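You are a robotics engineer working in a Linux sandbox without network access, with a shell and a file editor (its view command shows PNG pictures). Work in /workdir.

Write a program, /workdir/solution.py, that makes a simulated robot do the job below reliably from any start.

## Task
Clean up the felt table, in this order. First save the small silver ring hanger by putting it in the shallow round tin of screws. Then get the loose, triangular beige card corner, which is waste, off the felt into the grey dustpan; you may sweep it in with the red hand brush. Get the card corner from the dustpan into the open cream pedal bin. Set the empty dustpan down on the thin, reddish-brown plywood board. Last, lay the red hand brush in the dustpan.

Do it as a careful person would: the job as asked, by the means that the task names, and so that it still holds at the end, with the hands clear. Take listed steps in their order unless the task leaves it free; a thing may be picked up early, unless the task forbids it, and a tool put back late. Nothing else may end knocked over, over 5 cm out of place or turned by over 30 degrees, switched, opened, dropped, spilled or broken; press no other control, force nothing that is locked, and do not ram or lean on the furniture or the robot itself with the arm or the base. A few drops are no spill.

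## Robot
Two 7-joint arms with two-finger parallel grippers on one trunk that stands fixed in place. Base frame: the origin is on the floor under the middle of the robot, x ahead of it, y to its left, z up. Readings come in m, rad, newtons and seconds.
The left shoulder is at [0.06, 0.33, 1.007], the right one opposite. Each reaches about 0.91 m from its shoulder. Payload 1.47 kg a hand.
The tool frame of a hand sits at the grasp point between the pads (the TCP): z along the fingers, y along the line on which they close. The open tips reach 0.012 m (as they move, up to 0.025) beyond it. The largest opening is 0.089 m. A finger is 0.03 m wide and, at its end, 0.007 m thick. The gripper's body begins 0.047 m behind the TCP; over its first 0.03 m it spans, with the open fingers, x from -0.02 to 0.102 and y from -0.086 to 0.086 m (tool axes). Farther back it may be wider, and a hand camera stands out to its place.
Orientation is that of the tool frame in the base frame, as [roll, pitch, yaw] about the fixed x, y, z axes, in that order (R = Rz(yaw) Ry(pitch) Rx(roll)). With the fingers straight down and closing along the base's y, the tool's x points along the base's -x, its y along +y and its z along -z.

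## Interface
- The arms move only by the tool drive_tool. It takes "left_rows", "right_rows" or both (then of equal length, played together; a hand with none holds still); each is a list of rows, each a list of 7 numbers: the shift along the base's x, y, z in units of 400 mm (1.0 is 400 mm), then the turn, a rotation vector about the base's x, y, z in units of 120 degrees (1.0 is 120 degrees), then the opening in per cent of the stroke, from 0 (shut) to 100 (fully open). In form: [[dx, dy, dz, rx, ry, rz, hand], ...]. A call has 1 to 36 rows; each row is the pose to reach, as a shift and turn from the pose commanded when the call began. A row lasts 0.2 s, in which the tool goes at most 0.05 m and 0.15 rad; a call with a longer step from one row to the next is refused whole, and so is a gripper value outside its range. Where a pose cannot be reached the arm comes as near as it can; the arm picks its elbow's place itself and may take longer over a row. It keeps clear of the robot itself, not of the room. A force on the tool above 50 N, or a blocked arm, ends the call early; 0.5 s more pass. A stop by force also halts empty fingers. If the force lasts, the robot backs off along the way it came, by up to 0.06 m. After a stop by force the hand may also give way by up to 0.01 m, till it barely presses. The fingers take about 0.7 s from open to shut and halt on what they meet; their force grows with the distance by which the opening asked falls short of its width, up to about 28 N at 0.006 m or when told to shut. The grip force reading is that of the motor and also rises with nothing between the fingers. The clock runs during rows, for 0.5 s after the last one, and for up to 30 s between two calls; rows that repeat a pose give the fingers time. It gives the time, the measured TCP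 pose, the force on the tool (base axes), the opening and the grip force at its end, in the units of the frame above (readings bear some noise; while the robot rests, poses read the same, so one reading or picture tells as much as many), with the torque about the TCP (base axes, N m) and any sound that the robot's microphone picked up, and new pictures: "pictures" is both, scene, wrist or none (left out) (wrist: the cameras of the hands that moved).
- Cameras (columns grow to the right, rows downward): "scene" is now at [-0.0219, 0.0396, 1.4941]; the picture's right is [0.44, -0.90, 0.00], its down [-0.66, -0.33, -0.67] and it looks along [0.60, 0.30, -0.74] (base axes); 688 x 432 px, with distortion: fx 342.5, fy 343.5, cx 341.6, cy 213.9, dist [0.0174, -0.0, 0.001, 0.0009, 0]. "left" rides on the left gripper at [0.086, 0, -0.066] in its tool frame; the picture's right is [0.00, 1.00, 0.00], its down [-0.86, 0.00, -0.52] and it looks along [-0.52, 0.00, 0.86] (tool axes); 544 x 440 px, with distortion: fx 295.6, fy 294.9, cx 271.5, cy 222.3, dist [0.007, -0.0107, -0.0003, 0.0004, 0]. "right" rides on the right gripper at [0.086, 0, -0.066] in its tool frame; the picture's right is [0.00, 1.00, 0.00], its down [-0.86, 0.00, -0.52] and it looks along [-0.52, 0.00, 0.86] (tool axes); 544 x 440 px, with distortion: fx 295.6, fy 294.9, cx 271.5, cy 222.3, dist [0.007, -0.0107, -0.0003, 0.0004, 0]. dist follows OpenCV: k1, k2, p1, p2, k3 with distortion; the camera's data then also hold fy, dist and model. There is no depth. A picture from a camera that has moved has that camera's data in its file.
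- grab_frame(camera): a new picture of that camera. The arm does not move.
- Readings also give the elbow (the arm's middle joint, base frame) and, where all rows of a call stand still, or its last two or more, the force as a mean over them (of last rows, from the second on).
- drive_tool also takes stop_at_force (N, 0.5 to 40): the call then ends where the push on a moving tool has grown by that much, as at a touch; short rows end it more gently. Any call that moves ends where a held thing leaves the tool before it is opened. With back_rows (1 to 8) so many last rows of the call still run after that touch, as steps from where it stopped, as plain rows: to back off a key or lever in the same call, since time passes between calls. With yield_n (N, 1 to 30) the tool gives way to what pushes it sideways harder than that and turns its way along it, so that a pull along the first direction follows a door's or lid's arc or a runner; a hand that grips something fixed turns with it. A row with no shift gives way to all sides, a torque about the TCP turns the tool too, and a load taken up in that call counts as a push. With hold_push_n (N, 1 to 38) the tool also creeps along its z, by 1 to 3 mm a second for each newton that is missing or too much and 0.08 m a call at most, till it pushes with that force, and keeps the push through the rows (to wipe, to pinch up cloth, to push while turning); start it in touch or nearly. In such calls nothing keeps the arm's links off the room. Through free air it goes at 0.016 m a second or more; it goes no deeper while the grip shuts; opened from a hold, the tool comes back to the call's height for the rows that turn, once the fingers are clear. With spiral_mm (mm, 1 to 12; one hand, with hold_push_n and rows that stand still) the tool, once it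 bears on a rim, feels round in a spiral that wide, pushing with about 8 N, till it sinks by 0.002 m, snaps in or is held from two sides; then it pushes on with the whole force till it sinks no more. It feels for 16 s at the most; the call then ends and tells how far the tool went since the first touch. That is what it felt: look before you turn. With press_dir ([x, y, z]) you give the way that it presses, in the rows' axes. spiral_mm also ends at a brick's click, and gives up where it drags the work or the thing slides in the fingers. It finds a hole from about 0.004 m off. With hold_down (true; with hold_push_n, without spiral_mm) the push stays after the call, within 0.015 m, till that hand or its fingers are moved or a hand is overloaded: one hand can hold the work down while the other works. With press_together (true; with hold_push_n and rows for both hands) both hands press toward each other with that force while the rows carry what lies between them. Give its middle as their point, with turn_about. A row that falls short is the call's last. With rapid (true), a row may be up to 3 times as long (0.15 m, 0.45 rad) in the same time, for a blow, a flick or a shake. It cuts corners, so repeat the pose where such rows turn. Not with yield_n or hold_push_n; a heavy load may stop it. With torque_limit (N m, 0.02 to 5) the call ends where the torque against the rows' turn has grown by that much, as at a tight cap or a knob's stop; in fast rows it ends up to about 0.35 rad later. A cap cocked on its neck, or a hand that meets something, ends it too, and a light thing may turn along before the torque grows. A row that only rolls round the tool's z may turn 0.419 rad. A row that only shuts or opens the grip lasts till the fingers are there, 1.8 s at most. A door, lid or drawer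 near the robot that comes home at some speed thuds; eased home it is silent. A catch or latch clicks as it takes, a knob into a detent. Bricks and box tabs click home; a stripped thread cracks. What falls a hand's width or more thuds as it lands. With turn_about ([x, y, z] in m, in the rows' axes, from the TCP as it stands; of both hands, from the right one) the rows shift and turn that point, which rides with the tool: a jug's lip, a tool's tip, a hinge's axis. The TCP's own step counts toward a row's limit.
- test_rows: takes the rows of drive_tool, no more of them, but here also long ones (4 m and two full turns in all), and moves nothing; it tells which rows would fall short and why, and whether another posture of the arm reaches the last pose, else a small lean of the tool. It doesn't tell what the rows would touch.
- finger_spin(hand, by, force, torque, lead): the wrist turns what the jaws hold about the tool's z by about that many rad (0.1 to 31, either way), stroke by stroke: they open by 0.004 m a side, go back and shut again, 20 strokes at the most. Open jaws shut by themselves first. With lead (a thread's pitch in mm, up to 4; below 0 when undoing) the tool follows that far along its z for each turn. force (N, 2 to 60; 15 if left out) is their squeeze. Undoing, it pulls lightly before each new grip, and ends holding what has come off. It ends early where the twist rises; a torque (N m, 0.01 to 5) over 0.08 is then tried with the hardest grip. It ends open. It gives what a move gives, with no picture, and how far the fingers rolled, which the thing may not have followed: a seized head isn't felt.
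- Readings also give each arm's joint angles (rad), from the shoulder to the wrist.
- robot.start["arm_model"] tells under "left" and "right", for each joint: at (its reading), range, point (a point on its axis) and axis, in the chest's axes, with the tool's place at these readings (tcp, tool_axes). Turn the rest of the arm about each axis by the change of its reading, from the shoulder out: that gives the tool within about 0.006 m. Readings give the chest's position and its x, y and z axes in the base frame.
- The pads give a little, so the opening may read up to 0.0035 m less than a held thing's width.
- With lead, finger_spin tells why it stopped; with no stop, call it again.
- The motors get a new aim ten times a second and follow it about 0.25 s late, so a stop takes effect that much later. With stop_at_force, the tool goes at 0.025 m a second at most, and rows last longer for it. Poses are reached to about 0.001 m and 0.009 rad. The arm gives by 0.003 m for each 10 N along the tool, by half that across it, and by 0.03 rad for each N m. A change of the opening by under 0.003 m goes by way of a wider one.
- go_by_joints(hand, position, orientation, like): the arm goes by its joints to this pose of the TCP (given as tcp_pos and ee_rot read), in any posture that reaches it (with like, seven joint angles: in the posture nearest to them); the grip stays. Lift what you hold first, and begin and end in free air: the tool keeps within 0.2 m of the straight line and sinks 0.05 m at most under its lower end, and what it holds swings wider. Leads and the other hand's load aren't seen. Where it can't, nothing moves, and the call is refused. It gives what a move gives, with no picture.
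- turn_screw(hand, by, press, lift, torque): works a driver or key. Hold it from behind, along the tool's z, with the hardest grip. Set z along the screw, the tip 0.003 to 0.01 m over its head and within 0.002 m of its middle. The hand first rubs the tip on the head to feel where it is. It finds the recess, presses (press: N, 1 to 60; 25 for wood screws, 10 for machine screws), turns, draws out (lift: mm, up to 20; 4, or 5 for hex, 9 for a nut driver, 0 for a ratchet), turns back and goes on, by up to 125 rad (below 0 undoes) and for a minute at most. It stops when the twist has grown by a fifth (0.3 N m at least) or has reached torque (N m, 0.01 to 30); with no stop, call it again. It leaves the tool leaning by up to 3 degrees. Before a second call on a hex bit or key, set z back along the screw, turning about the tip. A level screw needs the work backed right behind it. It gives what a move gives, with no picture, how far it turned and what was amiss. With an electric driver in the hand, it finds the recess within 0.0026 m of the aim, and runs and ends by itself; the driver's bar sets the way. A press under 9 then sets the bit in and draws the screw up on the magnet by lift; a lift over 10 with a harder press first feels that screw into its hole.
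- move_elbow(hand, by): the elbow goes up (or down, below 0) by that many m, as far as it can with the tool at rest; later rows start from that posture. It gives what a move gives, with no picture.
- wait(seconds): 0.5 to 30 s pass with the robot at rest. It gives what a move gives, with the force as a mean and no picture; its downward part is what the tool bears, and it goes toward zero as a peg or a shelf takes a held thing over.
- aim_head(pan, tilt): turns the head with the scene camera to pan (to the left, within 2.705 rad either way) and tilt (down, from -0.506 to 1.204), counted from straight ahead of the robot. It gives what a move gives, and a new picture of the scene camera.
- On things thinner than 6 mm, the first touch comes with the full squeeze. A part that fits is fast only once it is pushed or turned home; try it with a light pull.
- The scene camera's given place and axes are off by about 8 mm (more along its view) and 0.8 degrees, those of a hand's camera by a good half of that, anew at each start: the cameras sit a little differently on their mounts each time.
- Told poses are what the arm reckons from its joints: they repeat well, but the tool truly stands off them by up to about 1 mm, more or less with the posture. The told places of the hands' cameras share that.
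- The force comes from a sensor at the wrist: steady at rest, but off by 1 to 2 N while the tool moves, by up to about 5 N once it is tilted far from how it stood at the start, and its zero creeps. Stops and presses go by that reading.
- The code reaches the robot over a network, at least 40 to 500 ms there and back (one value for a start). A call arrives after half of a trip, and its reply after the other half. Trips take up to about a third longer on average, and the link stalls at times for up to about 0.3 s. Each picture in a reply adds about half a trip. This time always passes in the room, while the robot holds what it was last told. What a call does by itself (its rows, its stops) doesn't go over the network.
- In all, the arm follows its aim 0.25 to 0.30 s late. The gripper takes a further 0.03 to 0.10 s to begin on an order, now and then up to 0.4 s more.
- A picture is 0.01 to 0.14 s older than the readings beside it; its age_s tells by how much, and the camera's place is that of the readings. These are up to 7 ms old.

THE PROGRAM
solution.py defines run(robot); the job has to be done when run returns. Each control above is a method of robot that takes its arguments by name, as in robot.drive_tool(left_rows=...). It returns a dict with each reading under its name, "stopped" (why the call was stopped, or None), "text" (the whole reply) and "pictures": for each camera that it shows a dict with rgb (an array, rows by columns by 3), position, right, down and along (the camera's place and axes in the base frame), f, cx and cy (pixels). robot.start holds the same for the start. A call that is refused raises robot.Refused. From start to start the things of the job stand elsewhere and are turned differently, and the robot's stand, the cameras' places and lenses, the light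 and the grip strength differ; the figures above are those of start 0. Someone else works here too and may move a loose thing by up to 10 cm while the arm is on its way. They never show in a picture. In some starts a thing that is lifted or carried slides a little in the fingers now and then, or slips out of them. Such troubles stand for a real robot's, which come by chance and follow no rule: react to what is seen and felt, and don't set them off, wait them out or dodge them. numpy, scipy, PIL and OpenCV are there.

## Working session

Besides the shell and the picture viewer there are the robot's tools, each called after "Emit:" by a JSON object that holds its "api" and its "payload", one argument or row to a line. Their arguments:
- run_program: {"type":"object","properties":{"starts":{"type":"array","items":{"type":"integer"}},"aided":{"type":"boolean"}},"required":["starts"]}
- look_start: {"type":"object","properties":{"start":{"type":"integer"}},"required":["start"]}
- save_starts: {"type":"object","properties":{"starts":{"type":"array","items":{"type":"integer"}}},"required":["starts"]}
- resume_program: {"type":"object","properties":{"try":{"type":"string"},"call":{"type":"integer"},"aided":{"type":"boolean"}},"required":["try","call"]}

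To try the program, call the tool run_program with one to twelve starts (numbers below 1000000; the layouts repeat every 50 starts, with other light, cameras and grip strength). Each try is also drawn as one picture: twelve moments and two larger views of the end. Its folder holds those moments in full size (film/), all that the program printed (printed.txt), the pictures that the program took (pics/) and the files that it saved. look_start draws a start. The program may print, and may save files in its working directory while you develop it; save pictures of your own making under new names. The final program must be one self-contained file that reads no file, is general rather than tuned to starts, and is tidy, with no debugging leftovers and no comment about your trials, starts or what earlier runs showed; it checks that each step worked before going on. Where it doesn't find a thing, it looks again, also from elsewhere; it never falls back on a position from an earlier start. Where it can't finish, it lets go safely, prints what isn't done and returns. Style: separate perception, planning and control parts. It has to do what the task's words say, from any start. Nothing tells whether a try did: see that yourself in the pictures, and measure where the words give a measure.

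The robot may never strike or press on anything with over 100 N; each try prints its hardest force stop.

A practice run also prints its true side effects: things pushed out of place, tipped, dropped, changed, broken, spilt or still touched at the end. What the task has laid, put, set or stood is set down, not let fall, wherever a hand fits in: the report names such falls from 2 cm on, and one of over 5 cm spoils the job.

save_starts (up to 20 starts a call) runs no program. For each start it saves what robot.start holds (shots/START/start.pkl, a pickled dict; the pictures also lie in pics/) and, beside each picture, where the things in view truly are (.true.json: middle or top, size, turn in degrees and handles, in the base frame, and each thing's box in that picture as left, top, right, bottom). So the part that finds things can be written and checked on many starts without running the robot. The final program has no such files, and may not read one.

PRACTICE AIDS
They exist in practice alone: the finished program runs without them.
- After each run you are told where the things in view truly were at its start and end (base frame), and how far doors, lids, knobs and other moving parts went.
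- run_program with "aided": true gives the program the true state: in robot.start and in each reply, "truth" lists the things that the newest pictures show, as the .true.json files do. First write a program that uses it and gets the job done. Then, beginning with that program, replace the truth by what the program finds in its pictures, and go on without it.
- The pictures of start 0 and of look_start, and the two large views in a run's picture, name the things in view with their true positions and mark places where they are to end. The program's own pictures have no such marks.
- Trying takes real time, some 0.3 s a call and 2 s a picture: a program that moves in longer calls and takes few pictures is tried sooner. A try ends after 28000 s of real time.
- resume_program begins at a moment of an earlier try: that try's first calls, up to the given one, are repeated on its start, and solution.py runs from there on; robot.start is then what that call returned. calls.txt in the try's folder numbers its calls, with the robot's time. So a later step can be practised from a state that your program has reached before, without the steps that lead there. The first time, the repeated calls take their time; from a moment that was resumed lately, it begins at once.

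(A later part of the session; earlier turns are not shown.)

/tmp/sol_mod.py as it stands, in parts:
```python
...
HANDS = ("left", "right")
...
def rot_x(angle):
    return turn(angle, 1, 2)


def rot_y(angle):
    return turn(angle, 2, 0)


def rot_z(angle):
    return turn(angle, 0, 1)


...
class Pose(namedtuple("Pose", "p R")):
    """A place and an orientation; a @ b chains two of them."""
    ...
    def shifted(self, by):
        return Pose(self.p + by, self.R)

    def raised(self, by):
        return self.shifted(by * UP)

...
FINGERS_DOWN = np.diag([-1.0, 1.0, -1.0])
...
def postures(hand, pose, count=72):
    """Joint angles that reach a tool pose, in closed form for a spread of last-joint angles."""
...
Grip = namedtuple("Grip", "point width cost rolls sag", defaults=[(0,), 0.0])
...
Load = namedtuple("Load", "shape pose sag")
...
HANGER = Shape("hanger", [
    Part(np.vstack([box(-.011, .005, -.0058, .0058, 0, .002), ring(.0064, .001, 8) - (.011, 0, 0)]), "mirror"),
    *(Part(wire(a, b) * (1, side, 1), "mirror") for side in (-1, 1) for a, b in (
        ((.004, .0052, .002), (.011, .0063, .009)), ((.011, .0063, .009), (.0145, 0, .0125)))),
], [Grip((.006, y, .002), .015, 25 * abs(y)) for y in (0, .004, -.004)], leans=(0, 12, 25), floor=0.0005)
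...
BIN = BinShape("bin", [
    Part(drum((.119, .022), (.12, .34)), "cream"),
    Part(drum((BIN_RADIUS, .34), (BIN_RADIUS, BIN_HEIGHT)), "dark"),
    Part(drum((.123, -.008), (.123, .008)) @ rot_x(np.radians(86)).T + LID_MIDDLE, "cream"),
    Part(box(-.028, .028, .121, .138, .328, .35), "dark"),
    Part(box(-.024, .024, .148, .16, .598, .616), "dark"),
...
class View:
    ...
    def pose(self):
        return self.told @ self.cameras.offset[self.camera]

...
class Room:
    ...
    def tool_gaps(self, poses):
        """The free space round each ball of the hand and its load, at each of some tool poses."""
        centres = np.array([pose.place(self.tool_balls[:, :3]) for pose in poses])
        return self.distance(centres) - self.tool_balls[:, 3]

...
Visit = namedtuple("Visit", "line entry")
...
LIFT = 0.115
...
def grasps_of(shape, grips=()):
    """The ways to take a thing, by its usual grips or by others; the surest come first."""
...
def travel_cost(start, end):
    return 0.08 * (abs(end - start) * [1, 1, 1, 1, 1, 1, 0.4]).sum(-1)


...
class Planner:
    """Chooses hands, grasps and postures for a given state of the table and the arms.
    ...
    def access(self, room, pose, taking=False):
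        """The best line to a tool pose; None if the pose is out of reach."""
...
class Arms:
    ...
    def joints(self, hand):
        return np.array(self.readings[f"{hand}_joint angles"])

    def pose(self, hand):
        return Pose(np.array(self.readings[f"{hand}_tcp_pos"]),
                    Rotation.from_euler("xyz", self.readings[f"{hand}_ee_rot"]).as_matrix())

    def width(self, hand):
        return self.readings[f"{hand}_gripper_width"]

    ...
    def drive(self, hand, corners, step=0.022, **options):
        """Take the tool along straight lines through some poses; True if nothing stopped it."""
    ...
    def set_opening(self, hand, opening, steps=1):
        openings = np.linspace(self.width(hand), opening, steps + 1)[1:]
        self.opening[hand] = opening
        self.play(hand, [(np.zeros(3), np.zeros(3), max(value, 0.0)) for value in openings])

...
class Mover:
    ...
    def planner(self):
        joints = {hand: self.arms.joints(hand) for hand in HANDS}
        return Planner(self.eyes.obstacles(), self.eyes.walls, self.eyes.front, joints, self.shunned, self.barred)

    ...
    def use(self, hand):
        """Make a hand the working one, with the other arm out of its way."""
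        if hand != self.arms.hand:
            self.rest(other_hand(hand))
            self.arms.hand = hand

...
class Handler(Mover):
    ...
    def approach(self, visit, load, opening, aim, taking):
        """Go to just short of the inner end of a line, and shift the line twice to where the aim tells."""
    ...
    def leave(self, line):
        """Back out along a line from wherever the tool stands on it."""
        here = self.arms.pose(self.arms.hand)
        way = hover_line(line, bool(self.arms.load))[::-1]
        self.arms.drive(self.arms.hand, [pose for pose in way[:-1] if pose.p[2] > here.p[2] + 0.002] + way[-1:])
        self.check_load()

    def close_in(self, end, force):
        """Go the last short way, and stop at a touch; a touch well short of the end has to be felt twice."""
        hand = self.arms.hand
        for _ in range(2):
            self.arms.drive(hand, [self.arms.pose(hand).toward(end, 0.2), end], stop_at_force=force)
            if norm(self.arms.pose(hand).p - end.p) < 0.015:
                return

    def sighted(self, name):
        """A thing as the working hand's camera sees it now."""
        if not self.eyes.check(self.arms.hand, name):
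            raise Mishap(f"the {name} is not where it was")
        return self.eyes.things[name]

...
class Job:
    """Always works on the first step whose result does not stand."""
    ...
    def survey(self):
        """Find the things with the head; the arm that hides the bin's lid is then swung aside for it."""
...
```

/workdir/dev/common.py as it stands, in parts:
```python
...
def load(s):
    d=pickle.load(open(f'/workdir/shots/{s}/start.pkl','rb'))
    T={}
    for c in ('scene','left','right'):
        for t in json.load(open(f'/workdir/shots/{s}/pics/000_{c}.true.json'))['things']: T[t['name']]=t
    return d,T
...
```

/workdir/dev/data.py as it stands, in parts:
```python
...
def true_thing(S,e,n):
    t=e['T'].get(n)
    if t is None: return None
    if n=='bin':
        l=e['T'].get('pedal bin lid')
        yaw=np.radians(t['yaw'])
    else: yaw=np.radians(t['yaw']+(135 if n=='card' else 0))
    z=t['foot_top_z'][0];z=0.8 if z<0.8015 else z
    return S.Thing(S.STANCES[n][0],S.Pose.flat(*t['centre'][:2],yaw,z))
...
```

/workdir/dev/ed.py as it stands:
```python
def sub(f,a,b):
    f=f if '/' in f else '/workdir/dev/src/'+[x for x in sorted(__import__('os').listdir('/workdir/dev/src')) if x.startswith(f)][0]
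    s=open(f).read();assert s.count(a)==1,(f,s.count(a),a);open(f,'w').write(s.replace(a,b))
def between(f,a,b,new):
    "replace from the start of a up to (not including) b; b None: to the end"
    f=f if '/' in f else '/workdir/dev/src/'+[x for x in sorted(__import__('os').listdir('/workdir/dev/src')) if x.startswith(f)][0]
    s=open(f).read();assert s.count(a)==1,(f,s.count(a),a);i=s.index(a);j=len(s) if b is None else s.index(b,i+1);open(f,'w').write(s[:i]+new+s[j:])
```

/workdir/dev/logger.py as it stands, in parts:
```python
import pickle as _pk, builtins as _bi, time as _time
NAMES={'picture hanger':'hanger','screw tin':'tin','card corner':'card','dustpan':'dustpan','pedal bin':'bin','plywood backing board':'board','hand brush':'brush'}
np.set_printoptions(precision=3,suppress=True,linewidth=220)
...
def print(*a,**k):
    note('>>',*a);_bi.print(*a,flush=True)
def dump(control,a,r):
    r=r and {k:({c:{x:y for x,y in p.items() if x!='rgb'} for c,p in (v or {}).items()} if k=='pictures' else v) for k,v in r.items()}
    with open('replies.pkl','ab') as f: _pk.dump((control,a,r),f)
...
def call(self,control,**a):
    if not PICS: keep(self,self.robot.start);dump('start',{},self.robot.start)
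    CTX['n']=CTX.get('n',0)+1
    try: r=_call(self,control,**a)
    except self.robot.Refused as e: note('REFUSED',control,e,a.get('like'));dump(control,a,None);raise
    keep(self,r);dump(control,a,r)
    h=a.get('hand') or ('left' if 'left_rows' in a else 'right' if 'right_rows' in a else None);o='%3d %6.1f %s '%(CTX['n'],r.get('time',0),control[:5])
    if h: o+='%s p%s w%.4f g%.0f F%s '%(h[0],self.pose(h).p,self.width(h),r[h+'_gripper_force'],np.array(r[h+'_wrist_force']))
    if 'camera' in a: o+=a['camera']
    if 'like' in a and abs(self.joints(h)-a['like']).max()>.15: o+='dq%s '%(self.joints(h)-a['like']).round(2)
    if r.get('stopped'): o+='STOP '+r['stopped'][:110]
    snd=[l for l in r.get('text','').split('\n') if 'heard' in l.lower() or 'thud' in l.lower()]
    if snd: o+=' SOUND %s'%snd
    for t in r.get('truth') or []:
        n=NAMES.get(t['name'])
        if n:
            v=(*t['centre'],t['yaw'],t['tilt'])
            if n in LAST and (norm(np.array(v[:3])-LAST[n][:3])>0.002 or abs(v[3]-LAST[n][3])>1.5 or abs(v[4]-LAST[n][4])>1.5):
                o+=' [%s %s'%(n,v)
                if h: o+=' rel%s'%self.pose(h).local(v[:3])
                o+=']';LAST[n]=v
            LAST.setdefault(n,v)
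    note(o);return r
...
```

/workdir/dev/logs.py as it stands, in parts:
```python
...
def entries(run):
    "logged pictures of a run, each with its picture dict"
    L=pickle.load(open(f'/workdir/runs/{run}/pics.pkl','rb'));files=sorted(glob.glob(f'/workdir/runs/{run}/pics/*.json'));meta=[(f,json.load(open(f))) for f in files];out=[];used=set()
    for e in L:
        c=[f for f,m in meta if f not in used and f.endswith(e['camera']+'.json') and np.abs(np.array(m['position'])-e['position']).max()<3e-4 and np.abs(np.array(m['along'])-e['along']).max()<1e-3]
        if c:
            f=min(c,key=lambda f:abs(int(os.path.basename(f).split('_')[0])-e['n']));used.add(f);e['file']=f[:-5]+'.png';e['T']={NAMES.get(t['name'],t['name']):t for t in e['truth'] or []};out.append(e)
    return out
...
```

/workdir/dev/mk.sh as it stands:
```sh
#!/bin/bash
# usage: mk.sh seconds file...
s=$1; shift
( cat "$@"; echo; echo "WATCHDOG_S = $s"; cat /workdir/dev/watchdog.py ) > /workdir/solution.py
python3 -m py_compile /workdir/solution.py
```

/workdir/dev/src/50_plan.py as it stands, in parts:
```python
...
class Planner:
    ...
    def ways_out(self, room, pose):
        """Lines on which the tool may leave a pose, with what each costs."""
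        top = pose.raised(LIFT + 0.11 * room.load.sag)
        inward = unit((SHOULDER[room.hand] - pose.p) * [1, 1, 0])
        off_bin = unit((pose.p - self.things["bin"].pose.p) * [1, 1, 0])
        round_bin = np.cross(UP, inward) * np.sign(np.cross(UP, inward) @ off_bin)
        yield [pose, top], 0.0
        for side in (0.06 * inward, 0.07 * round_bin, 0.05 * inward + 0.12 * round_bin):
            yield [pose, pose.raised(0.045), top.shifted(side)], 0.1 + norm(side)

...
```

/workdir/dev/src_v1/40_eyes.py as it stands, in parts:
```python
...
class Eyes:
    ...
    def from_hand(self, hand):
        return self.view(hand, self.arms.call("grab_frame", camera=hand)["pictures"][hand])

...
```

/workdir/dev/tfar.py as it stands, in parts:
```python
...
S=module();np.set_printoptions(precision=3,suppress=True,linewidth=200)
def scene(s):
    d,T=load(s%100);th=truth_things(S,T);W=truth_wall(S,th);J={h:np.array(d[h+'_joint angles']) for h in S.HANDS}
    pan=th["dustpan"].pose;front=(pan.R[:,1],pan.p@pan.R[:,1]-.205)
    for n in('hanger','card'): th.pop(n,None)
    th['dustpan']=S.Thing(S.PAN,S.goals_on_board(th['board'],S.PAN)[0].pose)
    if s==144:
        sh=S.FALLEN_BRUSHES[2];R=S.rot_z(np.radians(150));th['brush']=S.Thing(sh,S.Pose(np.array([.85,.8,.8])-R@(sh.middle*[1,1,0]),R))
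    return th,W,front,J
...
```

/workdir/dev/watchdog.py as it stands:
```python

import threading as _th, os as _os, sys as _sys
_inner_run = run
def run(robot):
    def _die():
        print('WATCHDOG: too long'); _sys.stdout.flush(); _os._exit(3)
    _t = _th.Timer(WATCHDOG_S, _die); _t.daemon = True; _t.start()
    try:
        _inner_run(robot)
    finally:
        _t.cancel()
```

View /workdir/start0/pics/000_scene.png

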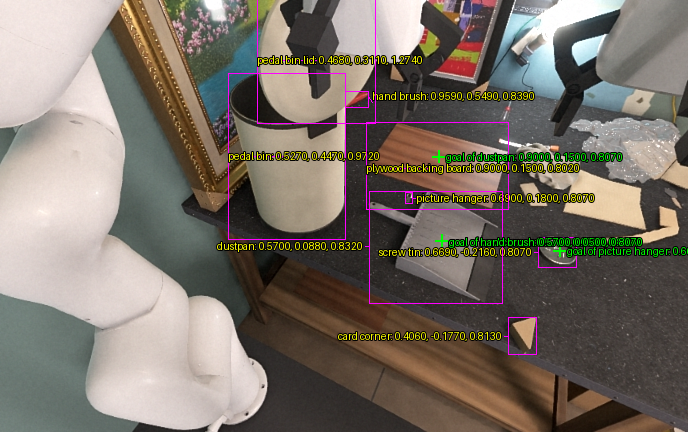

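```bash
cd /workdir/dev; rm -rf src_rake; cp -r src src_rake; cat > binexp.py <<'E'

BIN.grips=[Grip((0,-.119,.325),.024,0)];BIN.leans=(0,15,-15,30,-30);BIN.floor=.001
def _do(job):
    job.survey();H,A,E=job.handler,job.arms,job.eyes;b=E.things['bin'];P=H.planner();best=None
    for g,hand in product(grasps_of(BIN),HANDS):
        room=P.room(hand,g.opening,Load(HANGER,Pose(np.zeros(3),np.eye(3)),0),True);w=P.access(room,b.pose@g.pose)
        if w:
            c=g.cost+w.costs+.5*travel_cost(P.joints[hand],w.entries)
            if best is None or c.min()<best[0]: best=(c.min(),hand,g,Visit(w.line,w.entries[c.argmin()]))
    c,hand,g,visit=best;print('plan',c,hand,g.pose.p,g.opening)
    H.use(hand);A.set_opening(hand,.06)
    line=H.approach(visit,None,.05,lambda:H.sighted('bin').pose@g.pose,False)
    H.close_in(line[-1],4);A.set_opening(hand,0,steps=5);print('width',A.width(hand))
    def rep(w):
        r=A.call('wait',seconds=.5);r2=A.call('grab_frame',camera='scene');T={t['name']:t for t in r2.get('truth',[])}
        print(w,A.pose(hand).p.round(3),np.round(r[hand+'_wrist_force'],1),np.round(r[hand+'_moment'],2),[(T[n]['centre'],T[n].get('yaw'),T[n].get('tilt'),T[n].get('now')) for n in('pedal bin','pedal bin lid') if n in T])
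    rep('closed');s=A.pose(hand);lift=[0,.004,.008][int(abs(A.robot.start['pictures']['scene']['f'])*10)%3];print('lift',lift)
    d=np.array([0,-.06,0])
    print(A.drive(hand,[s.raised(lift),s.raised(lift).shifted(d)],stop_at_force=25));rep('pushed')
    print(A.drive(hand,[s.raised(.008).shifted(d)],stop_at_force=25));rep('lifted')
    print(A.drive(hand,[s.raised(.008)],stop_at_force=25));rep('pulled')
    print(A.drive(hand,[s],stop_at_force=25));rep('lowered')
    A.set_opening(hand,.05,steps=3);H.leave(line);rep('left')
Job.do=_do
E
./mk.sh 300 src/*.py logger.py binexp.py
```

```text
(no output)
```

Emit:
{"api": "run_program", "payload": {
  "starts": [46,96,0,100],
  "aided": true
}}

```text
start 46: the program ran to its end; ended at 27 s after 12 calls; force stops 0; side effects: none; picture: runs/052_start46/film.png
truly, at the start (base frame, m): picture hanger middle [0.64, 0.13, 0.807], turned 0.0 degrees; screw tin middle [0.592, -0.213, 0.807], turned 72.0 degrees; card corner middle [0.357, -0.211, 0.813], turned -168.0 degrees; dustpan middle [0.52, 0.038, 0.832], turned -90.0 degrees; pedal bin middle [0.495, 0.414, 0.972], turned -160.0 degrees; plywood backing board middle [0.871, 0.096, 0.802], turned -91.0 degrees; hand brush middle [1.053, 0.453, 0.839], turned -167.0 degrees; pedal bin lid middle [0.547, 0.275, 1.274], turned to 94.0 degrees (shut 0.0, open 94.0)
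truly, at the end (base frame, m): picture hanger middle [0.64, 0.13, 0.807], turned 0.0 degrees; screw tin middle [0.592, -0.213, 0.807], turned 72.0 degrees; card corner middle [0.357, -0.211, 0.813], turned -168.0 degrees; dustpan middle [0.52, 0.038, 0.832], turned -90.0 degrees; pedal bin middle [0.495, 0.414, 0.972], turned -160.0 degrees; plywood backing board middle [0.871, 0.096, 0.802], turned -91.0 degrees; pedal bin lid middle [0.547, 0.275, 1.274], turned to 94.0 degrees (shut 0.0, open 94.0); wood screw middle [0.605, -0.211, 0.806], turned -173.0 degrees
truly, parts that move: pedal bin lid turns from 0 (shut) to 94 (open) degrees: 94 at the start, 94 to 94 on the way, 94 at the end
Stopping: cannot unpack non-iterable NoneType object.
Not done: put the hanger in the screw tin.
Not done: get the card corner into the dustpan.
Not done: get the card corner from the dustpan into the bin.
Not done: set the dustpan down on the board.
Not done: lay the brush in the dustpan.

start 96: the program ran to its end; ended at 26 s after 12 calls; force stops 0; side effects: none; picture: runs/052_start96/film.png
truly, at the start (base frame, m): picture hanger middle [0.64, 0.13, 0.807], turned 0.0 degrees; screw tin middle [0.592, -0.213, 0.807], turned 72.0 degrees; card corner middle [0.357, -0.211, 0.813], turned -168.0 degrees; dustpan middle [0.52, 0.038, 0.832], turned -90.0 degrees; pedal bin middle [0.495, 0.414, 0.972], turned -160.0 degrees; plywood backing board middle [0.871, 0.096, 0.802], turned -91.0 degrees; hand brush middle [1.053, 0.453, 0.839], turned -167.0 degrees; pedal bin lid middle [0.547, 0.275, 1.274], turned to 94.0 degrees (shut 0.0, open 94.0)
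truly, at the end (base frame, m): picture hanger middle [0.64, 0.13, 0.807], turned 0.0 degrees; screw tin middle [0.592, -0.213, 0.807], turned 72.0 degrees; card corner middle [0.357, -0.211, 0.813], turned -168.0 degrees; dustpan middle [0.52, 0.038, 0.832], turned -90.0 degrees; pedal bin middle [0.495, 0.414, 0.972], turned -160.0 degrees; plywood backing board middle [0.871, 0.096, 0.802], turned -91.0 degrees; pedal bin lid middle [0.547, 0.275, 1.274], turned to 94.0 degrees (shut 0.0, open 94.0)
truly, parts that move: pedal bin lid turns from 0 (shut) to 94 (open) degrees: 94 at the start, 94 to 94 on the way, 94 at the end
Stopping: cannot unpack non-iterable NoneType object.
Not done: put the hanger in the screw tin.
Not done: get the card corner into the dustpan.
Not done: get the card corner from the dustpan into the bin.
Not done: set the dustpan down on the board.
Not done: lay the brush in the dustpan.

start 0: the program ran to its end; ended at 37 s after 16 calls; force stops 0; side effects: none; picture: runs/052_start0/film.png
truly, at the start (base frame, m): picture hanger middle [0.69, 0.18, 0.807], turned 0.0 degrees; screw tin middle [0.669, -0.216, 0.807], turned 58.0 degrees; card corner middle [0.406, -0.177, 0.813], turned -137.0 degrees; dustpan middle [0.57, 0.088, 0.832], turned -90.0 degrees; pedal bin middle [0.527, 0.447, 0.972], turned 156.0 degrees; plywood backing board middle [0.9, 0.15, 0.802], turned -90.0 degrees; hand brush middle [0.959, 0.549, 0.839], turned 154.0 degrees; pedal bin lid middle [0.468, 0.311, 1.274], turned to 94.0 degrees (shut 0.0, open 94.0)
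truly, at the end (base frame, m): picture hanger middle [0.69, 0.18, 0.807], turned 0.0 degrees; screw tin middle [0.669, -0.216, 0.807], turned 58.0 degrees; card corner middle [0.406, -0.177, 0.813], turned -137.0 degrees; dustpan middle [0.57, 0.088, 0.832], turned -90.0 degrees; pedal bin middle [0.527, 0.447, 0.972], turned 156.0 degrees; plywood backing board middle [0.9, 0.15, 0.802], turned -90.0 degrees; pedal bin lid middle [0.468, 0.311, 1.274], turned to 94.0 degrees (shut 0.0, open 94.0)
truly, parts that move: pedal bin lid turns from 0 (shut) to 94 (open) degrees: 94 at the start, 94 to 94 on the way, 94 at the end
Stopping: cannot unpack non-iterable NoneType object.
Not done: put the hanger in the screw tin.
Not done: get the card corner into the dustpan.
Not done: get the card corner from the dustpan into the bin.
Not done: set the dustpan down on the board.
Not done: lay the brush in the dustpan.

start 100: the program ran to its end; ended at 37 s after 17 calls; force stops 0; side effects: none; picture: runs/052_start100/film.png
truly, at the start (base frame, m): picture hanger middle [0.689, 0.18, 0.807], turned 0.0 degrees; screw tin middle [0.669, -0.216, 0.807], turned 58.0 degrees; card corner middle [0.406, -0.177, 0.813], turned -137.0 degrees; dustpan middle [0.57, 0.088, 0.832], turned -90.0 degrees; pedal bin middle [0.527, 0.447, 0.972], turned 156.0 degrees; plywood backing board middle [0.9, 0.15, 0.802], turned -90.0 degrees; hand brush middle [0.959, 0.55, 0.839], turned 154.0 degrees; pedal bin lid middle [0.468, 0.312, 1.274], turned to 94.0 degrees (shut 0.0, open 94.0)
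truly, at the end (base frame, m): picture hanger middle [0.689, 0.18, 0.807], turned 0.0 degrees; screw tin middle [0.669, -0.216, 0.807], turned 58.0 degrees; card corner middle [0.406, -0.177, 0.813], turned -137.0 degrees; dustpan middle [0.57, 0.088, 0.832], turned -90.0 degrees; pedal bin middle [0.527, 0.447, 0.972], turned 156.0 degrees; plywood backing board middle [0.9, 0.15, 0.802], turned -90.0 degrees; pedal bin lid middle [0.468, 0.312, 1.274], turned to 94.0 degrees (shut 0.0, open 94.0)
truly, parts that move: pedal bin lid turns from 0 (shut) to 94 (open) degrees: 94 at the start, 94 to 94 on the way, 94 at the end
Stopping: cannot unpack non-iterable NoneType object.
Not done: put the hanger in the screw tin.
Not done: get the card corner into the dustpan.
Not done: get the card corner from the dustpan into the bin.
Not done: set the dustpan down on the board.
Not done: lay the brush in the dustpan.
```

```bash
cd /workdir/dev; cat > tbing.py <<'E'
from tfar import *
from itertools import product
B=S.BIN;B.leans=(0,15,-15,30,-30);B.floor=.001
for s in map(int,sys.argv[1:]):
    th,W,front,J=scene(s);b=th['bin'];P=S.Planner(th,W,front,J)
    for ang in (0,25,-25,50,-50):
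      for roll in (0,20,-20,35,-35):
        Z=S.Pose(np.zeros(3),S.rot_z(np.radians(ang)));o=[]
        for lean,flip in product((0,20,-20,40,-40),(0,np.pi)):
            pose=b.pose@Z@S.Pose(np.array([0,-.119,.33]),S.rot_x(np.radians(roll))@S.rot_z(flip)@S.FINGERS_DOWN@S.rot_y(np.radians(lean)))
            room=P.room('left',.05,S.Load(S.HANGER,S.Pose(np.array([0,0,-.05]),np.eye(3)),0),True);room.things=room.things
            w=P.access(room,pose)
            if w: o.append('%d%s:%.1f'%(lean,'f'*(flip>0),w.costs.min()))
            elif lean==0 and roll==0: o.append('(%d %.3f)'%(len(S.postures('left',pose)),room.tool_gaps([pose]).min()))
        if o: print(s,'ang',ang,'roll',roll,*o)
E
OMP_NUM_THREADS=1 timeout 200 python3 tbing.py 0 > /tmp/b0 & OMP_NUM_THREADS=1 timeout 200 python3 tbing.py 46 > /tmp/b46; wait; cat /tmp/b0 /tmp/b46; cat src/10*.py | sed -n '1,150p' | grep -n -A22 "^def hand_balls\|^PALM_BALLS\|^def tip_reach" | head -60
```

```text
0 ang 0 roll 0 0:0.9 0f:0.9 20:0.0 -20f:0.0 40:0.5
0 ang 0 roll 20 20:1.9 -20f:1.9
0 ang 0 roll -20 0:0.3 0f:0.3 20:0.3 20f:1.7 -20:1.6 -20f:0.3
0 ang 25 roll 0 0:0.2 0f:0.5 20:0.0 -20f:0.1 40:0.5
0 ang 25 roll 20 0:1.6 0f:1.9 20:0.8 -20f:0.8 40:0.4 -40f:0.4
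0 ang 25 roll -20 0:0.3 0f:1.6 20:0.3 -20:2.3 -20f:1.3
0 ang -25 roll 0 (21 0.008) (22 0.008) 20:0.2 -20f:0.2 40:1.3
0 ang -25 roll -20 0:0.3 0f:0.3 20:0.3 20f:1.0 -20:1.2 -20f:0.3
0 ang 50 roll 0 0:0.0 0f:0.7 20:0.1 -20f:0.4 40:0.7
0 ang 50 roll 20 0:0.2 0f:0.9 20:0.2 -20f:0.7 40:0.3 -40f:0.4
0 ang 50 roll -20 0:0.3 0f:0.8 20:1.0 -20:1.5 -20f:1.1
0 ang -50 roll 0 (18 0.008) (18 0.008) 40:2.2
0 ang -50 roll -20 0:0.3 0f:0.3 20:0.3 -20f:0.3
46 ang 0 roll 0 0:0.0 0f:0.2 20:0.0 20f:0.5 -20:0.2 -20f:0.0 40:0.5
46 ang 0 roll 20 0:1.3 0f:1.4 20:0.2 -20f:0.2 40:0.2 -40f:0.2
46 ang 0 roll -20 0:0.3 0f:0.5 20:0.3 20f:0.9 -20:0.5 -20f:0.3
46 ang 25 roll 0 0:0.0 0f:0.0 20:0.0 20f:0.4 -20:0.0 -20f:0.2 40:0.7
46 ang 25 roll 20 0:0.2 0f:0.6 20:0.2 -20f:0.5 40:0.3 -40f:0.4
46 ang 25 roll -20 0:0.3 0f:0.3 20:0.3 20f:0.7 -20:0.7 -20f:0.3
46 ang 25 roll 35 0:1.5 0f:1.9
46 ang -25 roll 0 0:0.0 0f:0.0 20:0.0 -20f:0.0 40:0.5
46 ang -25 roll -20 0:0.3 0f:0.3 20:0.3 20f:0.6 -20:0.4 -20f:0.3
46 ang 50 roll 0 0:0.1 0f:0.1 20:0.1 20f:0.1 -20:0.1 -20f:0.2 40:0.8 40f:2.2
46 ang 50 roll 20 0:0.3 0f:0.4 20:0.4 20f:0.3 -20:0.3 -20f:0.5 40:0.6 -40f:0.6
46 ang 50 roll -20 0:0.4 0f:0.4 20:0.7 20f:0.4 -20:0.4 -20f:0.7
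46 ang 50 roll 35 0:0.6 0f:0.8
46 ang -50 roll 0 0:0.2 0f:0.2 20:0.0 -20f:0.0 40:1.4
46 ang -50 roll -20 0:0.3 0f:0.3 20:0.3 20f:0.7 -20:0.7 -20f:0.3
35:PALM_BALLS = np.array([
36-    (0, 0, -.155, .043), (0, .012, -.122, .044), (0, -.012, -.122, .044), (0, .022, -.092, .037),
37-    (0, -.022, -.092, .037), (0, .028, -.068, .029), (0, -.028, -.068, .029), (0, 0, -.068, .029),
38-    (-.038, 0, -.1, .028), (.094, 0, -.076, .026), (.07, 0, -.098, .015), (.05, 0, -.112, .015)])
39-
40-
41:def tip_reach(opening):
42-    """How far the fingertips stand beyond the TCP."""
43-    return np.interp(opening, [0, .022, .044, .067, .089], [.025, .0255, .0238, .0195, .0123])
44-
45-
46:def hand_balls(opening):
47-    """Balls that enclose the gripper and its camera, in the tool frame."""
48-    tip, half = tip_reach(opening), opening / 2
49-    finger = [(x, half + .004, tip - back, .007)
50-              for x in (-.009, 0, .009) for back in (.007, .019, .031)]
51-    finger += [(0, half + .011, tip - .042, .016), (0, .044 + .3 * opening, tip - .076, .017),
52-               (0, .028 + .4 * opening, tip - .06, .016)]
53-    finger = np.array(finger)
54-    return np.vstack([PALM_BALLS, finger, finger * [1, -1, 1, 1]])
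55-
56-
57-def link_frames(hand, joints):
58-    """Origins and axes of the six links and of the tool, for any batch of joint angles."""
59-    q = np.asarray(joints) * JOINT_SIGN[hand]
60-    axes = [rot_z(q[..., 0])]
61-    for k in range(1, 7):
62-        axes.append(axes[-1] @ (rot_y if k % 2 else rot_z)(q[..., k]))
63-    axes[6] = axes[6] @ TOOL_FLIP
64-    shoulder = np.broadcast_to(SHOULDER[hand], q.shape[:-1] + (3,))
65-    elbow = shoulder + axes[2] @ UPPER_ARM
66-    wrist = elbow + axes[3] @ FOREARM
67-    tcp = wrist + axes[5] @ WRIST_TO_TCP
68-    return list(zip((shoulder, shoulder, elbow, elbow, wrist, wrist, tcp), axes))
```

```bash
cd /workdir/dev; python3 - <<'E'
from ed import *
sub('50','top = pose.raised(LIFT + 0.11 * room.load.sag)','top = pose.raised(LIFT + (0.11 * room.load.sag if room.load else 0))')
sub('./binexp.py','Load(HANGER,Pose(np.zeros(3),np.eye(3)),0)','None')
E
./mk.sh 300 src/*.py logger.py binexp.py; cat > tb1.py <<'E'
from tfar import *
from itertools import product
B=S.BIN;B.grips=[S.Grip((0,-.119,.325),.024,0)];B.leans=(0,15,-15,30,-30);B.floor=.001
for s in (0,46):
    th,W,front,J=scene(s);b=th['bin'];P=S.Planner(th,W,front,J)
    print([(lambda w:w and round(w.costs.min(),1))(P.access(P.room('left',g.opening,None,True),b.pose@g.pose)) for g in S.grasps_of(B)])
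E
OMP_NUM_THREADS=1 timeout 100 python3 tb1.py
```

```text
[np.float64(1.1), np.float64(1.1), np.float64(0.2), None, None, np.float64(0.2), np.float64(0.1), None, None, np.float64(0.1)]
[np.float64(0.0), np.float64(0.2), np.float64(0.0), np.float64(0.3), np.float64(0.2), np.float64(0.0), np.float64(0.1), None, None, np.float64(0.1)]
```

Emit:
{"api": "run_program", "payload": {
  "starts": [46,96,0,100],
  "aided": true
}}

```text
start 46: the program ran to its end; ended at 81 s after 41 calls; force stops 0; side effects: none; picture: runs/053_start46/film.png
truly, at the start (base frame, m): picture hanger middle [0.64, 0.13, 0.807], turned 0.0 degrees; screw tin middle [0.592, -0.213, 0.807], turned 72.0 degrees; card corner middle [0.357, -0.211, 0.813], turned -168.0 degrees; dustpan middle [0.52, 0.038, 0.832], turned -90.0 degrees; pedal bin middle [0.495, 0.414, 0.972], turned -160.0 degrees; plywood backing board middle [0.871, 0.096, 0.802], turned -91.0 degrees; hand brush middle [1.053, 0.453, 0.839], turned -167.0 degrees; pedal bin lid middle [0.547, 0.275, 1.274], turned to 94.0 degrees (shut 0.0, open 94.0)
truly, at the end (base frame, m): picture hanger middle [0.64, 0.13, 0.807], turned 0.0 degrees; screw tin middle [0.592, -0.213, 0.807], turned 72.0 degrees; dustpan middle [0.52, 0.038, 0.832], turned -90.0 degrees; pedal bin middle [0.486, 0.423, 0.972], turned -162.0 degrees; plywood backing board middle [0.871, 0.096, 0.802], turned -91.0 degrees; hand brush middle [1.053, 0.453, 0.839], turned -167.0 degrees; pedal bin lid middle [0.532, 0.283, 1.274], turned to 94.0 degrees (shut 0.0, open 94.0); pedal middle [0.439, 0.566, 0.839], turned to -0.0 degrees (shut 0.0, open 6.0)
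truly, parts that move: pedal bin lid turns from 0 (shut) to 94 (open) degrees: 94 at the start, 94 to 94 on the way, 94 at the end; pedal turns from 0 (shut) to 6 (open) degrees: -0 at the start, -0 to -0 on the way, -0 at the end
plan 0.1305392579400197 left [ 0.    -0.119  0.331] 0.048
width 0.0081
closed [0.453 0.525 1.132] [ 1.4 -6.3  0.3] [-0.25 -0.03  0.29] [([0.495, 0.414, 0.972], -160.0, 0, None), ([0.546, 0.275, 1.274], None, None, 94.0)]
lift 0.008
True
pushed [0.45  0.476 1.141] [-0.6  9.7 -3.4] [0.57 0.21 0.35] [([0.493, 0.371, 0.977], -159.0, 2, None), ([0.548, 0.222, 1.273], None, None, 94.0)]
True
lifted [0.454 0.461 1.135] [  0.4   4.  -11.4] [0.78 0.07 0.43] [([0.495, 0.352, 0.974], -160.0, 1, None), ([0.546, 0.209, 1.273], None, None, 94.0)]
True
pulled [0.453 0.524 1.141] [ -0.5  -2.2 -20.8] [ 0.88  0.49 -0.34] [([0.488, 0.417, 0.977], -161.0, 2, None), ([0.542, 0.266, 1.273], None, None, 94.0)]
True
lowered [0.452 0.529 1.137] [ -3.9   3.9 -11.4] [ 0.8   0.45 -0.32] [([0.488, 0.42, 0.975], -162.0, 1, None), ([0.537, 0.274, 1.273], None, None, 94.0)]
left [0.453 0.527 1.242] [-0.2  0.1 -0.1] [-0.01 -0.04  0.02] [([0.486, 0.423, 0.972], -162.0, 0, None), ([0.532, 0.283, 1.274], None, None, 94.0)]
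The table is cleaned up.

start 96: the program ran to its end; ended at 77 s after 43 calls; force stops 0; side effects: none; picture: runs/053_start96/film.png
truly, at the start (base frame, m): picture hanger middle [0.64, 0.13, 0.807], turned 0.0 degrees; screw tin middle [0.592, -0.213, 0.807], turned 72.0 degrees; card corner middle [0.357, -0.211, 0.813], turned -168.0 degrees; dustpan middle [0.52, 0.038, 0.832], turned -90.0 degrees; pedal bin middle [0.495, 0.414, 0.972], turned -160.0 degrees; plywood backing board middle [0.871, 0.096, 0.802], turned -91.0 degrees; hand brush middle [1.053, 0.453, 0.839], turned -167.0 degrees; pedal bin lid middle [0.547, 0.275, 1.274], turned to 94.0 degrees (shut 0.0, open 94.0)
truly, at the end (base frame, m): picture hanger middle [0.64, 0.13, 0.807], turned 0.0 degrees; screw tin middle [0.592, -0.213, 0.807], turned 72.0 degrees; dustpan middle [0.52, 0.038, 0.832], turned -90.0 degrees; pedal bin middle [0.487, 0.419, 0.972], turned -161.0 degrees; plywood backing board middle [0.871, 0.096, 0.802], turned -91.0 degrees; hand brush middle [1.053, 0.453, 0.839], turned -167.0 degrees; pedal bin lid middle [0.535, 0.279, 1.274], turned to 94.0 degrees (shut 0.0, open 94.0); pedal middle [0.439, 0.561, 0.839], turned to -0.0 degrees (shut 0.0, open 6.0)
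truly, parts that move: pedal bin lid turns from 0 (shut) to 94 (open) degrees: 94 at the start, 94 to 94 on the way, 94 at the end; pedal turns from 0 (shut) to 6 (open) degrees: -0 at the start, -0 to -0 on the way, -0 at the end
plan 0.11340068473441933 left [ 0.    -0.119  0.331] 0.048
width 0.008
closed [0.458 0.526 1.131] [ 2.6 -6.9  0. ] [-0.17 -0.07 -0.5 ] [([0.495, 0.414, 0.972], -159.0, 0, None), ([0.547, 0.276, 1.274], None, None, 94.0)]
lift 0.008
True
pushed [0.455 0.478 1.139] [-0.7  7.5 -5.2] [0.43 0.16 0.28] [([0.498, 0.373, 0.976], -156.0, 2, None), ([0.559, 0.229, 1.273], None, None, 94.0)]
True
lifted [0.458 0.464 1.136] [ 0.4  5.  -9.7] [0.68 0.12 0.36] [([0.499, 0.357, 0.975], -157.0, 1, None), ([0.557, 0.214, 1.273], None, None, 94.0)]
True
pulled [0.458 0.522 1.14 ] [ -0.3  -2.7 -21. ] [ 1.    0.35 -0.33] [([0.489, 0.414, 0.977], -161.0, 2, None), ([0.545, 0.265, 1.273], None, None, 94.0)]
True
lowered [0.456 0.528 1.135] [ -3.    1.7 -13.5] [ 0.93  0.59 -0.48] [([0.489, 0.417, 0.974], -161.0, 1, None), ([0.54, 0.274, 1.273], None, None, 94.0)]
left [0.457 0.531 1.243] [0.1 0.  0.1] [0.   0.01 0.  ] [([0.487, 0.419, 0.972], -161.0, 0, None), ([0.535, 0.279, 1.274], None, None, 94.0)]
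The table is cleaned up.

start 0: the program ran to its end; ended at 93 s after 44 calls; force stops 0; side effects: none; picture: runs/053_start0/film.png
truly, at the start (base frame, m): picture hanger middle [0.69, 0.18, 0.807], turned 0.0 degrees; screw tin middle [0.669, -0.216, 0.807], turned 58.0 degrees; card corner middle [0.406, -0.177, 0.813], turned -137.0 degrees; dustpan middle [0.57, 0.088, 0.832], turned -90.0 degrees; pedal bin middle [0.527, 0.447, 0.972], turned 156.0 degrees; plywood backing board middle [0.9, 0.15, 0.802], turned -90.0 degrees; hand brush middle [0.959, 0.549, 0.839], turned 154.0 degrees; pedal bin lid middle [0.468, 0.311, 1.274], turned to 94.0 degrees (shut 0.0, open 94.0)
truly, at the end (base frame, m): picture hanger middle [0.69, 0.18, 0.807], turned 0.0 degrees; screw tin middle [0.669, -0.216, 0.807], turned 58.0 degrees; dustpan middle [0.57, 0.088, 0.832], turned -90.0 degrees; pedal bin middle [0.531, 0.447, 0.972], turned 158.0 degrees; plywood backing board middle [0.9, 0.15, 0.802], turned -90.0 degrees; hand brush middle [0.959, 0.549, 0.839], turned 154.0 degrees; pedal bin lid middle [0.475, 0.311, 1.274], turned to 94.0 degrees (shut 0.0, open 94.0); pedal middle [0.588, 0.586, 0.839], turned to -0.0 degrees (shut 0.0, open 6.0)
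truly, parts that move: pedal bin lid turns from 0 (shut) to 94 (open) degrees: 94 at the start, 94 to 94 on the way, 94 at the end; pedal turns from 0 (shut) to 6 (open) degrees: -0 at the start, -0 to -0 on the way, -0 at the end
plan 0.30337245776727806 left [ 0.002 -0.119  0.331] 0.048
width 0.0084
closed [0.574 0.554 1.131] [-2.  -1.5 -0.2] [ 0.12 -0.02 -0.45] [([0.527, 0.447, 0.972], 156.0, 0, None), ([0.468, 0.311, 1.274], None, None, 94.0)]
lift 0.008
True
pushed [0.574 0.5   1.137] [-0.3  5.7 -6.3] [ 0.18 -0.07 -0.38] [([0.526, 0.397, 0.976], 156.0, 2, None), ([0.466, 0.254, 1.273], None, None, 94.0)]
True
lifted [0.574 0.496 1.14 ] [ 0.6  6.9 -5.3] [ 0.47 -0.2  -0.3 ] [([0.526, 0.395, 0.977], 155.0, 2, None), ([0.462, 0.249, 1.273], None, None, 94.0)]
True
pulled [0.575 0.548 1.136] [ -0.1  -3.1 -19.8] [ 0.66 -0.47  0.29] [([0.53, 0.443, 0.975], 157.0, 1, None), ([0.469, 0.302, 1.273], None, None, 94.0)]
True
lowered [0.574 0.554 1.133] [  1.5  -1.7 -17.9] [ 0.83 -0.29  0.51] [([0.53, 0.446, 0.973], 158.0, 0, None), ([0.472, 0.309, 1.274], None, None, 94.0)]
left [0.521 0.53  1.246] [ 0.1 -0.3  0. ] [0.05 0.01 0.02] [([0.531, 0.447, 0.972], 158.0, 0, None), ([0.475, 0.311, 1.274], None, None, 94.0)]
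The table is cleaned up.

start 100: the program ran to its end; ended at 88 s after 47 calls; force stops 0; side effects: none; picture: runs/053_start100/film.png
truly, at the start (base frame, m): picture hanger middle [0.689, 0.18, 0.807], turned 0.0 degrees; screw tin middle [0.669, -0.216, 0.807], turned 58.0 degrees; card corner middle [0.406, -0.177, 0.813], turned -137.0 degrees; dustpan middle [0.57, 0.088, 0.832], turned -90.0 degrees; pedal bin middle [0.527, 0.447, 0.972], turned 156.0 degrees; plywood backing board middle [0.9, 0.15, 0.802], turned -90.0 degrees; hand brush middle [0.959, 0.55, 0.839], turned 154.0 degrees; pedal bin lid middle [0.468, 0.312, 1.274], turned to 94.0 degrees (shut 0.0, open 94.0)
truly, at the end (base frame, m): picture hanger middle [0.689, 0.18, 0.807], turned 0.0 degrees; screw tin middle [0.669, -0.216, 0.807], turned 58.0 degrees; dustpan middle [0.57, 0.088, 0.832], turned -90.0 degrees; pedal bin middle [0.532, 0.459, 0.972], turned 157.0 degrees; plywood backing board middle [0.9, 0.15, 0.802], turned -90.0 degrees; hand brush middle [0.959, 0.55, 0.839], turned 154.0 degrees; pedal bin lid middle [0.475, 0.322, 1.274], turned to 94.0 degrees (shut 0.0, open 94.0); pedal middle [0.59, 0.597, 0.839], turned to -0.0 degrees (shut 0.0, open 6.0)
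truly, parts that move: pedal bin lid turns from 0 (shut) to 94 (open) degrees: 94 at the start, 94 to 94 on the way, 94 at the end; pedal turns from 0 (shut) to 6 (open) degrees: -0 at the start, -0 to -0 on the way, -0 at the end
plan 0.3039403782605522 left [ 0.002 -0.119  0.331] 0.048
width 0.0084
closed [0.576 0.555 1.131] [-4.8 -4.2  0.6] [ 0.1  -0.03 -0.41] [([0.527, 0.447, 0.972], 156.0, 0, None), ([0.468, 0.312, 1.274], None, None, 94.0)]
lift 0.004
True
pushed [0.576 0.502 1.13 ] [-0.7  5.1 -6.4] [ 0.21 -0.21 -0.45] [([0.528, 0.394, 0.973], 157.0, 0, None), ([0.47, 0.257, 1.274], None, None, 94.0)]
True
lifted [0.576 0.494 1.136] [  0.1   3.  -11.7] [ 0.65 -0.26 -0.13] [([0.528, 0.389, 0.975], 156.0, 1, None), ([0.467, 0.247, 1.273], None, None, 94.0)]
True
pulled [0.577 0.552 1.141] [ -0.2  -2.8 -20.4] [ 0.71 -0.65  0.32] [([0.531, 0.45, 0.978], 156.0, 3, None), ([0.463, 0.304, 1.272], None, None, 94.0)]
True
lowered [0.576 0.559 1.138] [  3.    2.1 -11.7] [ 0.81 -0.52  0.37] [([0.53, 0.454, 0.976], 156.0, 2, None), ([0.464, 0.312, 1.273], None, None, 94.0)]
left [0.52  0.53  1.242] [-0.2 -0.3  0.2] [ 0.05 -0.02  0.01] [([0.532, 0.459, 0.972], 157.0, 0, None), ([0.475, 0.322, 1.274], None, None, 94.0)]
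The table is cleaned up.
```

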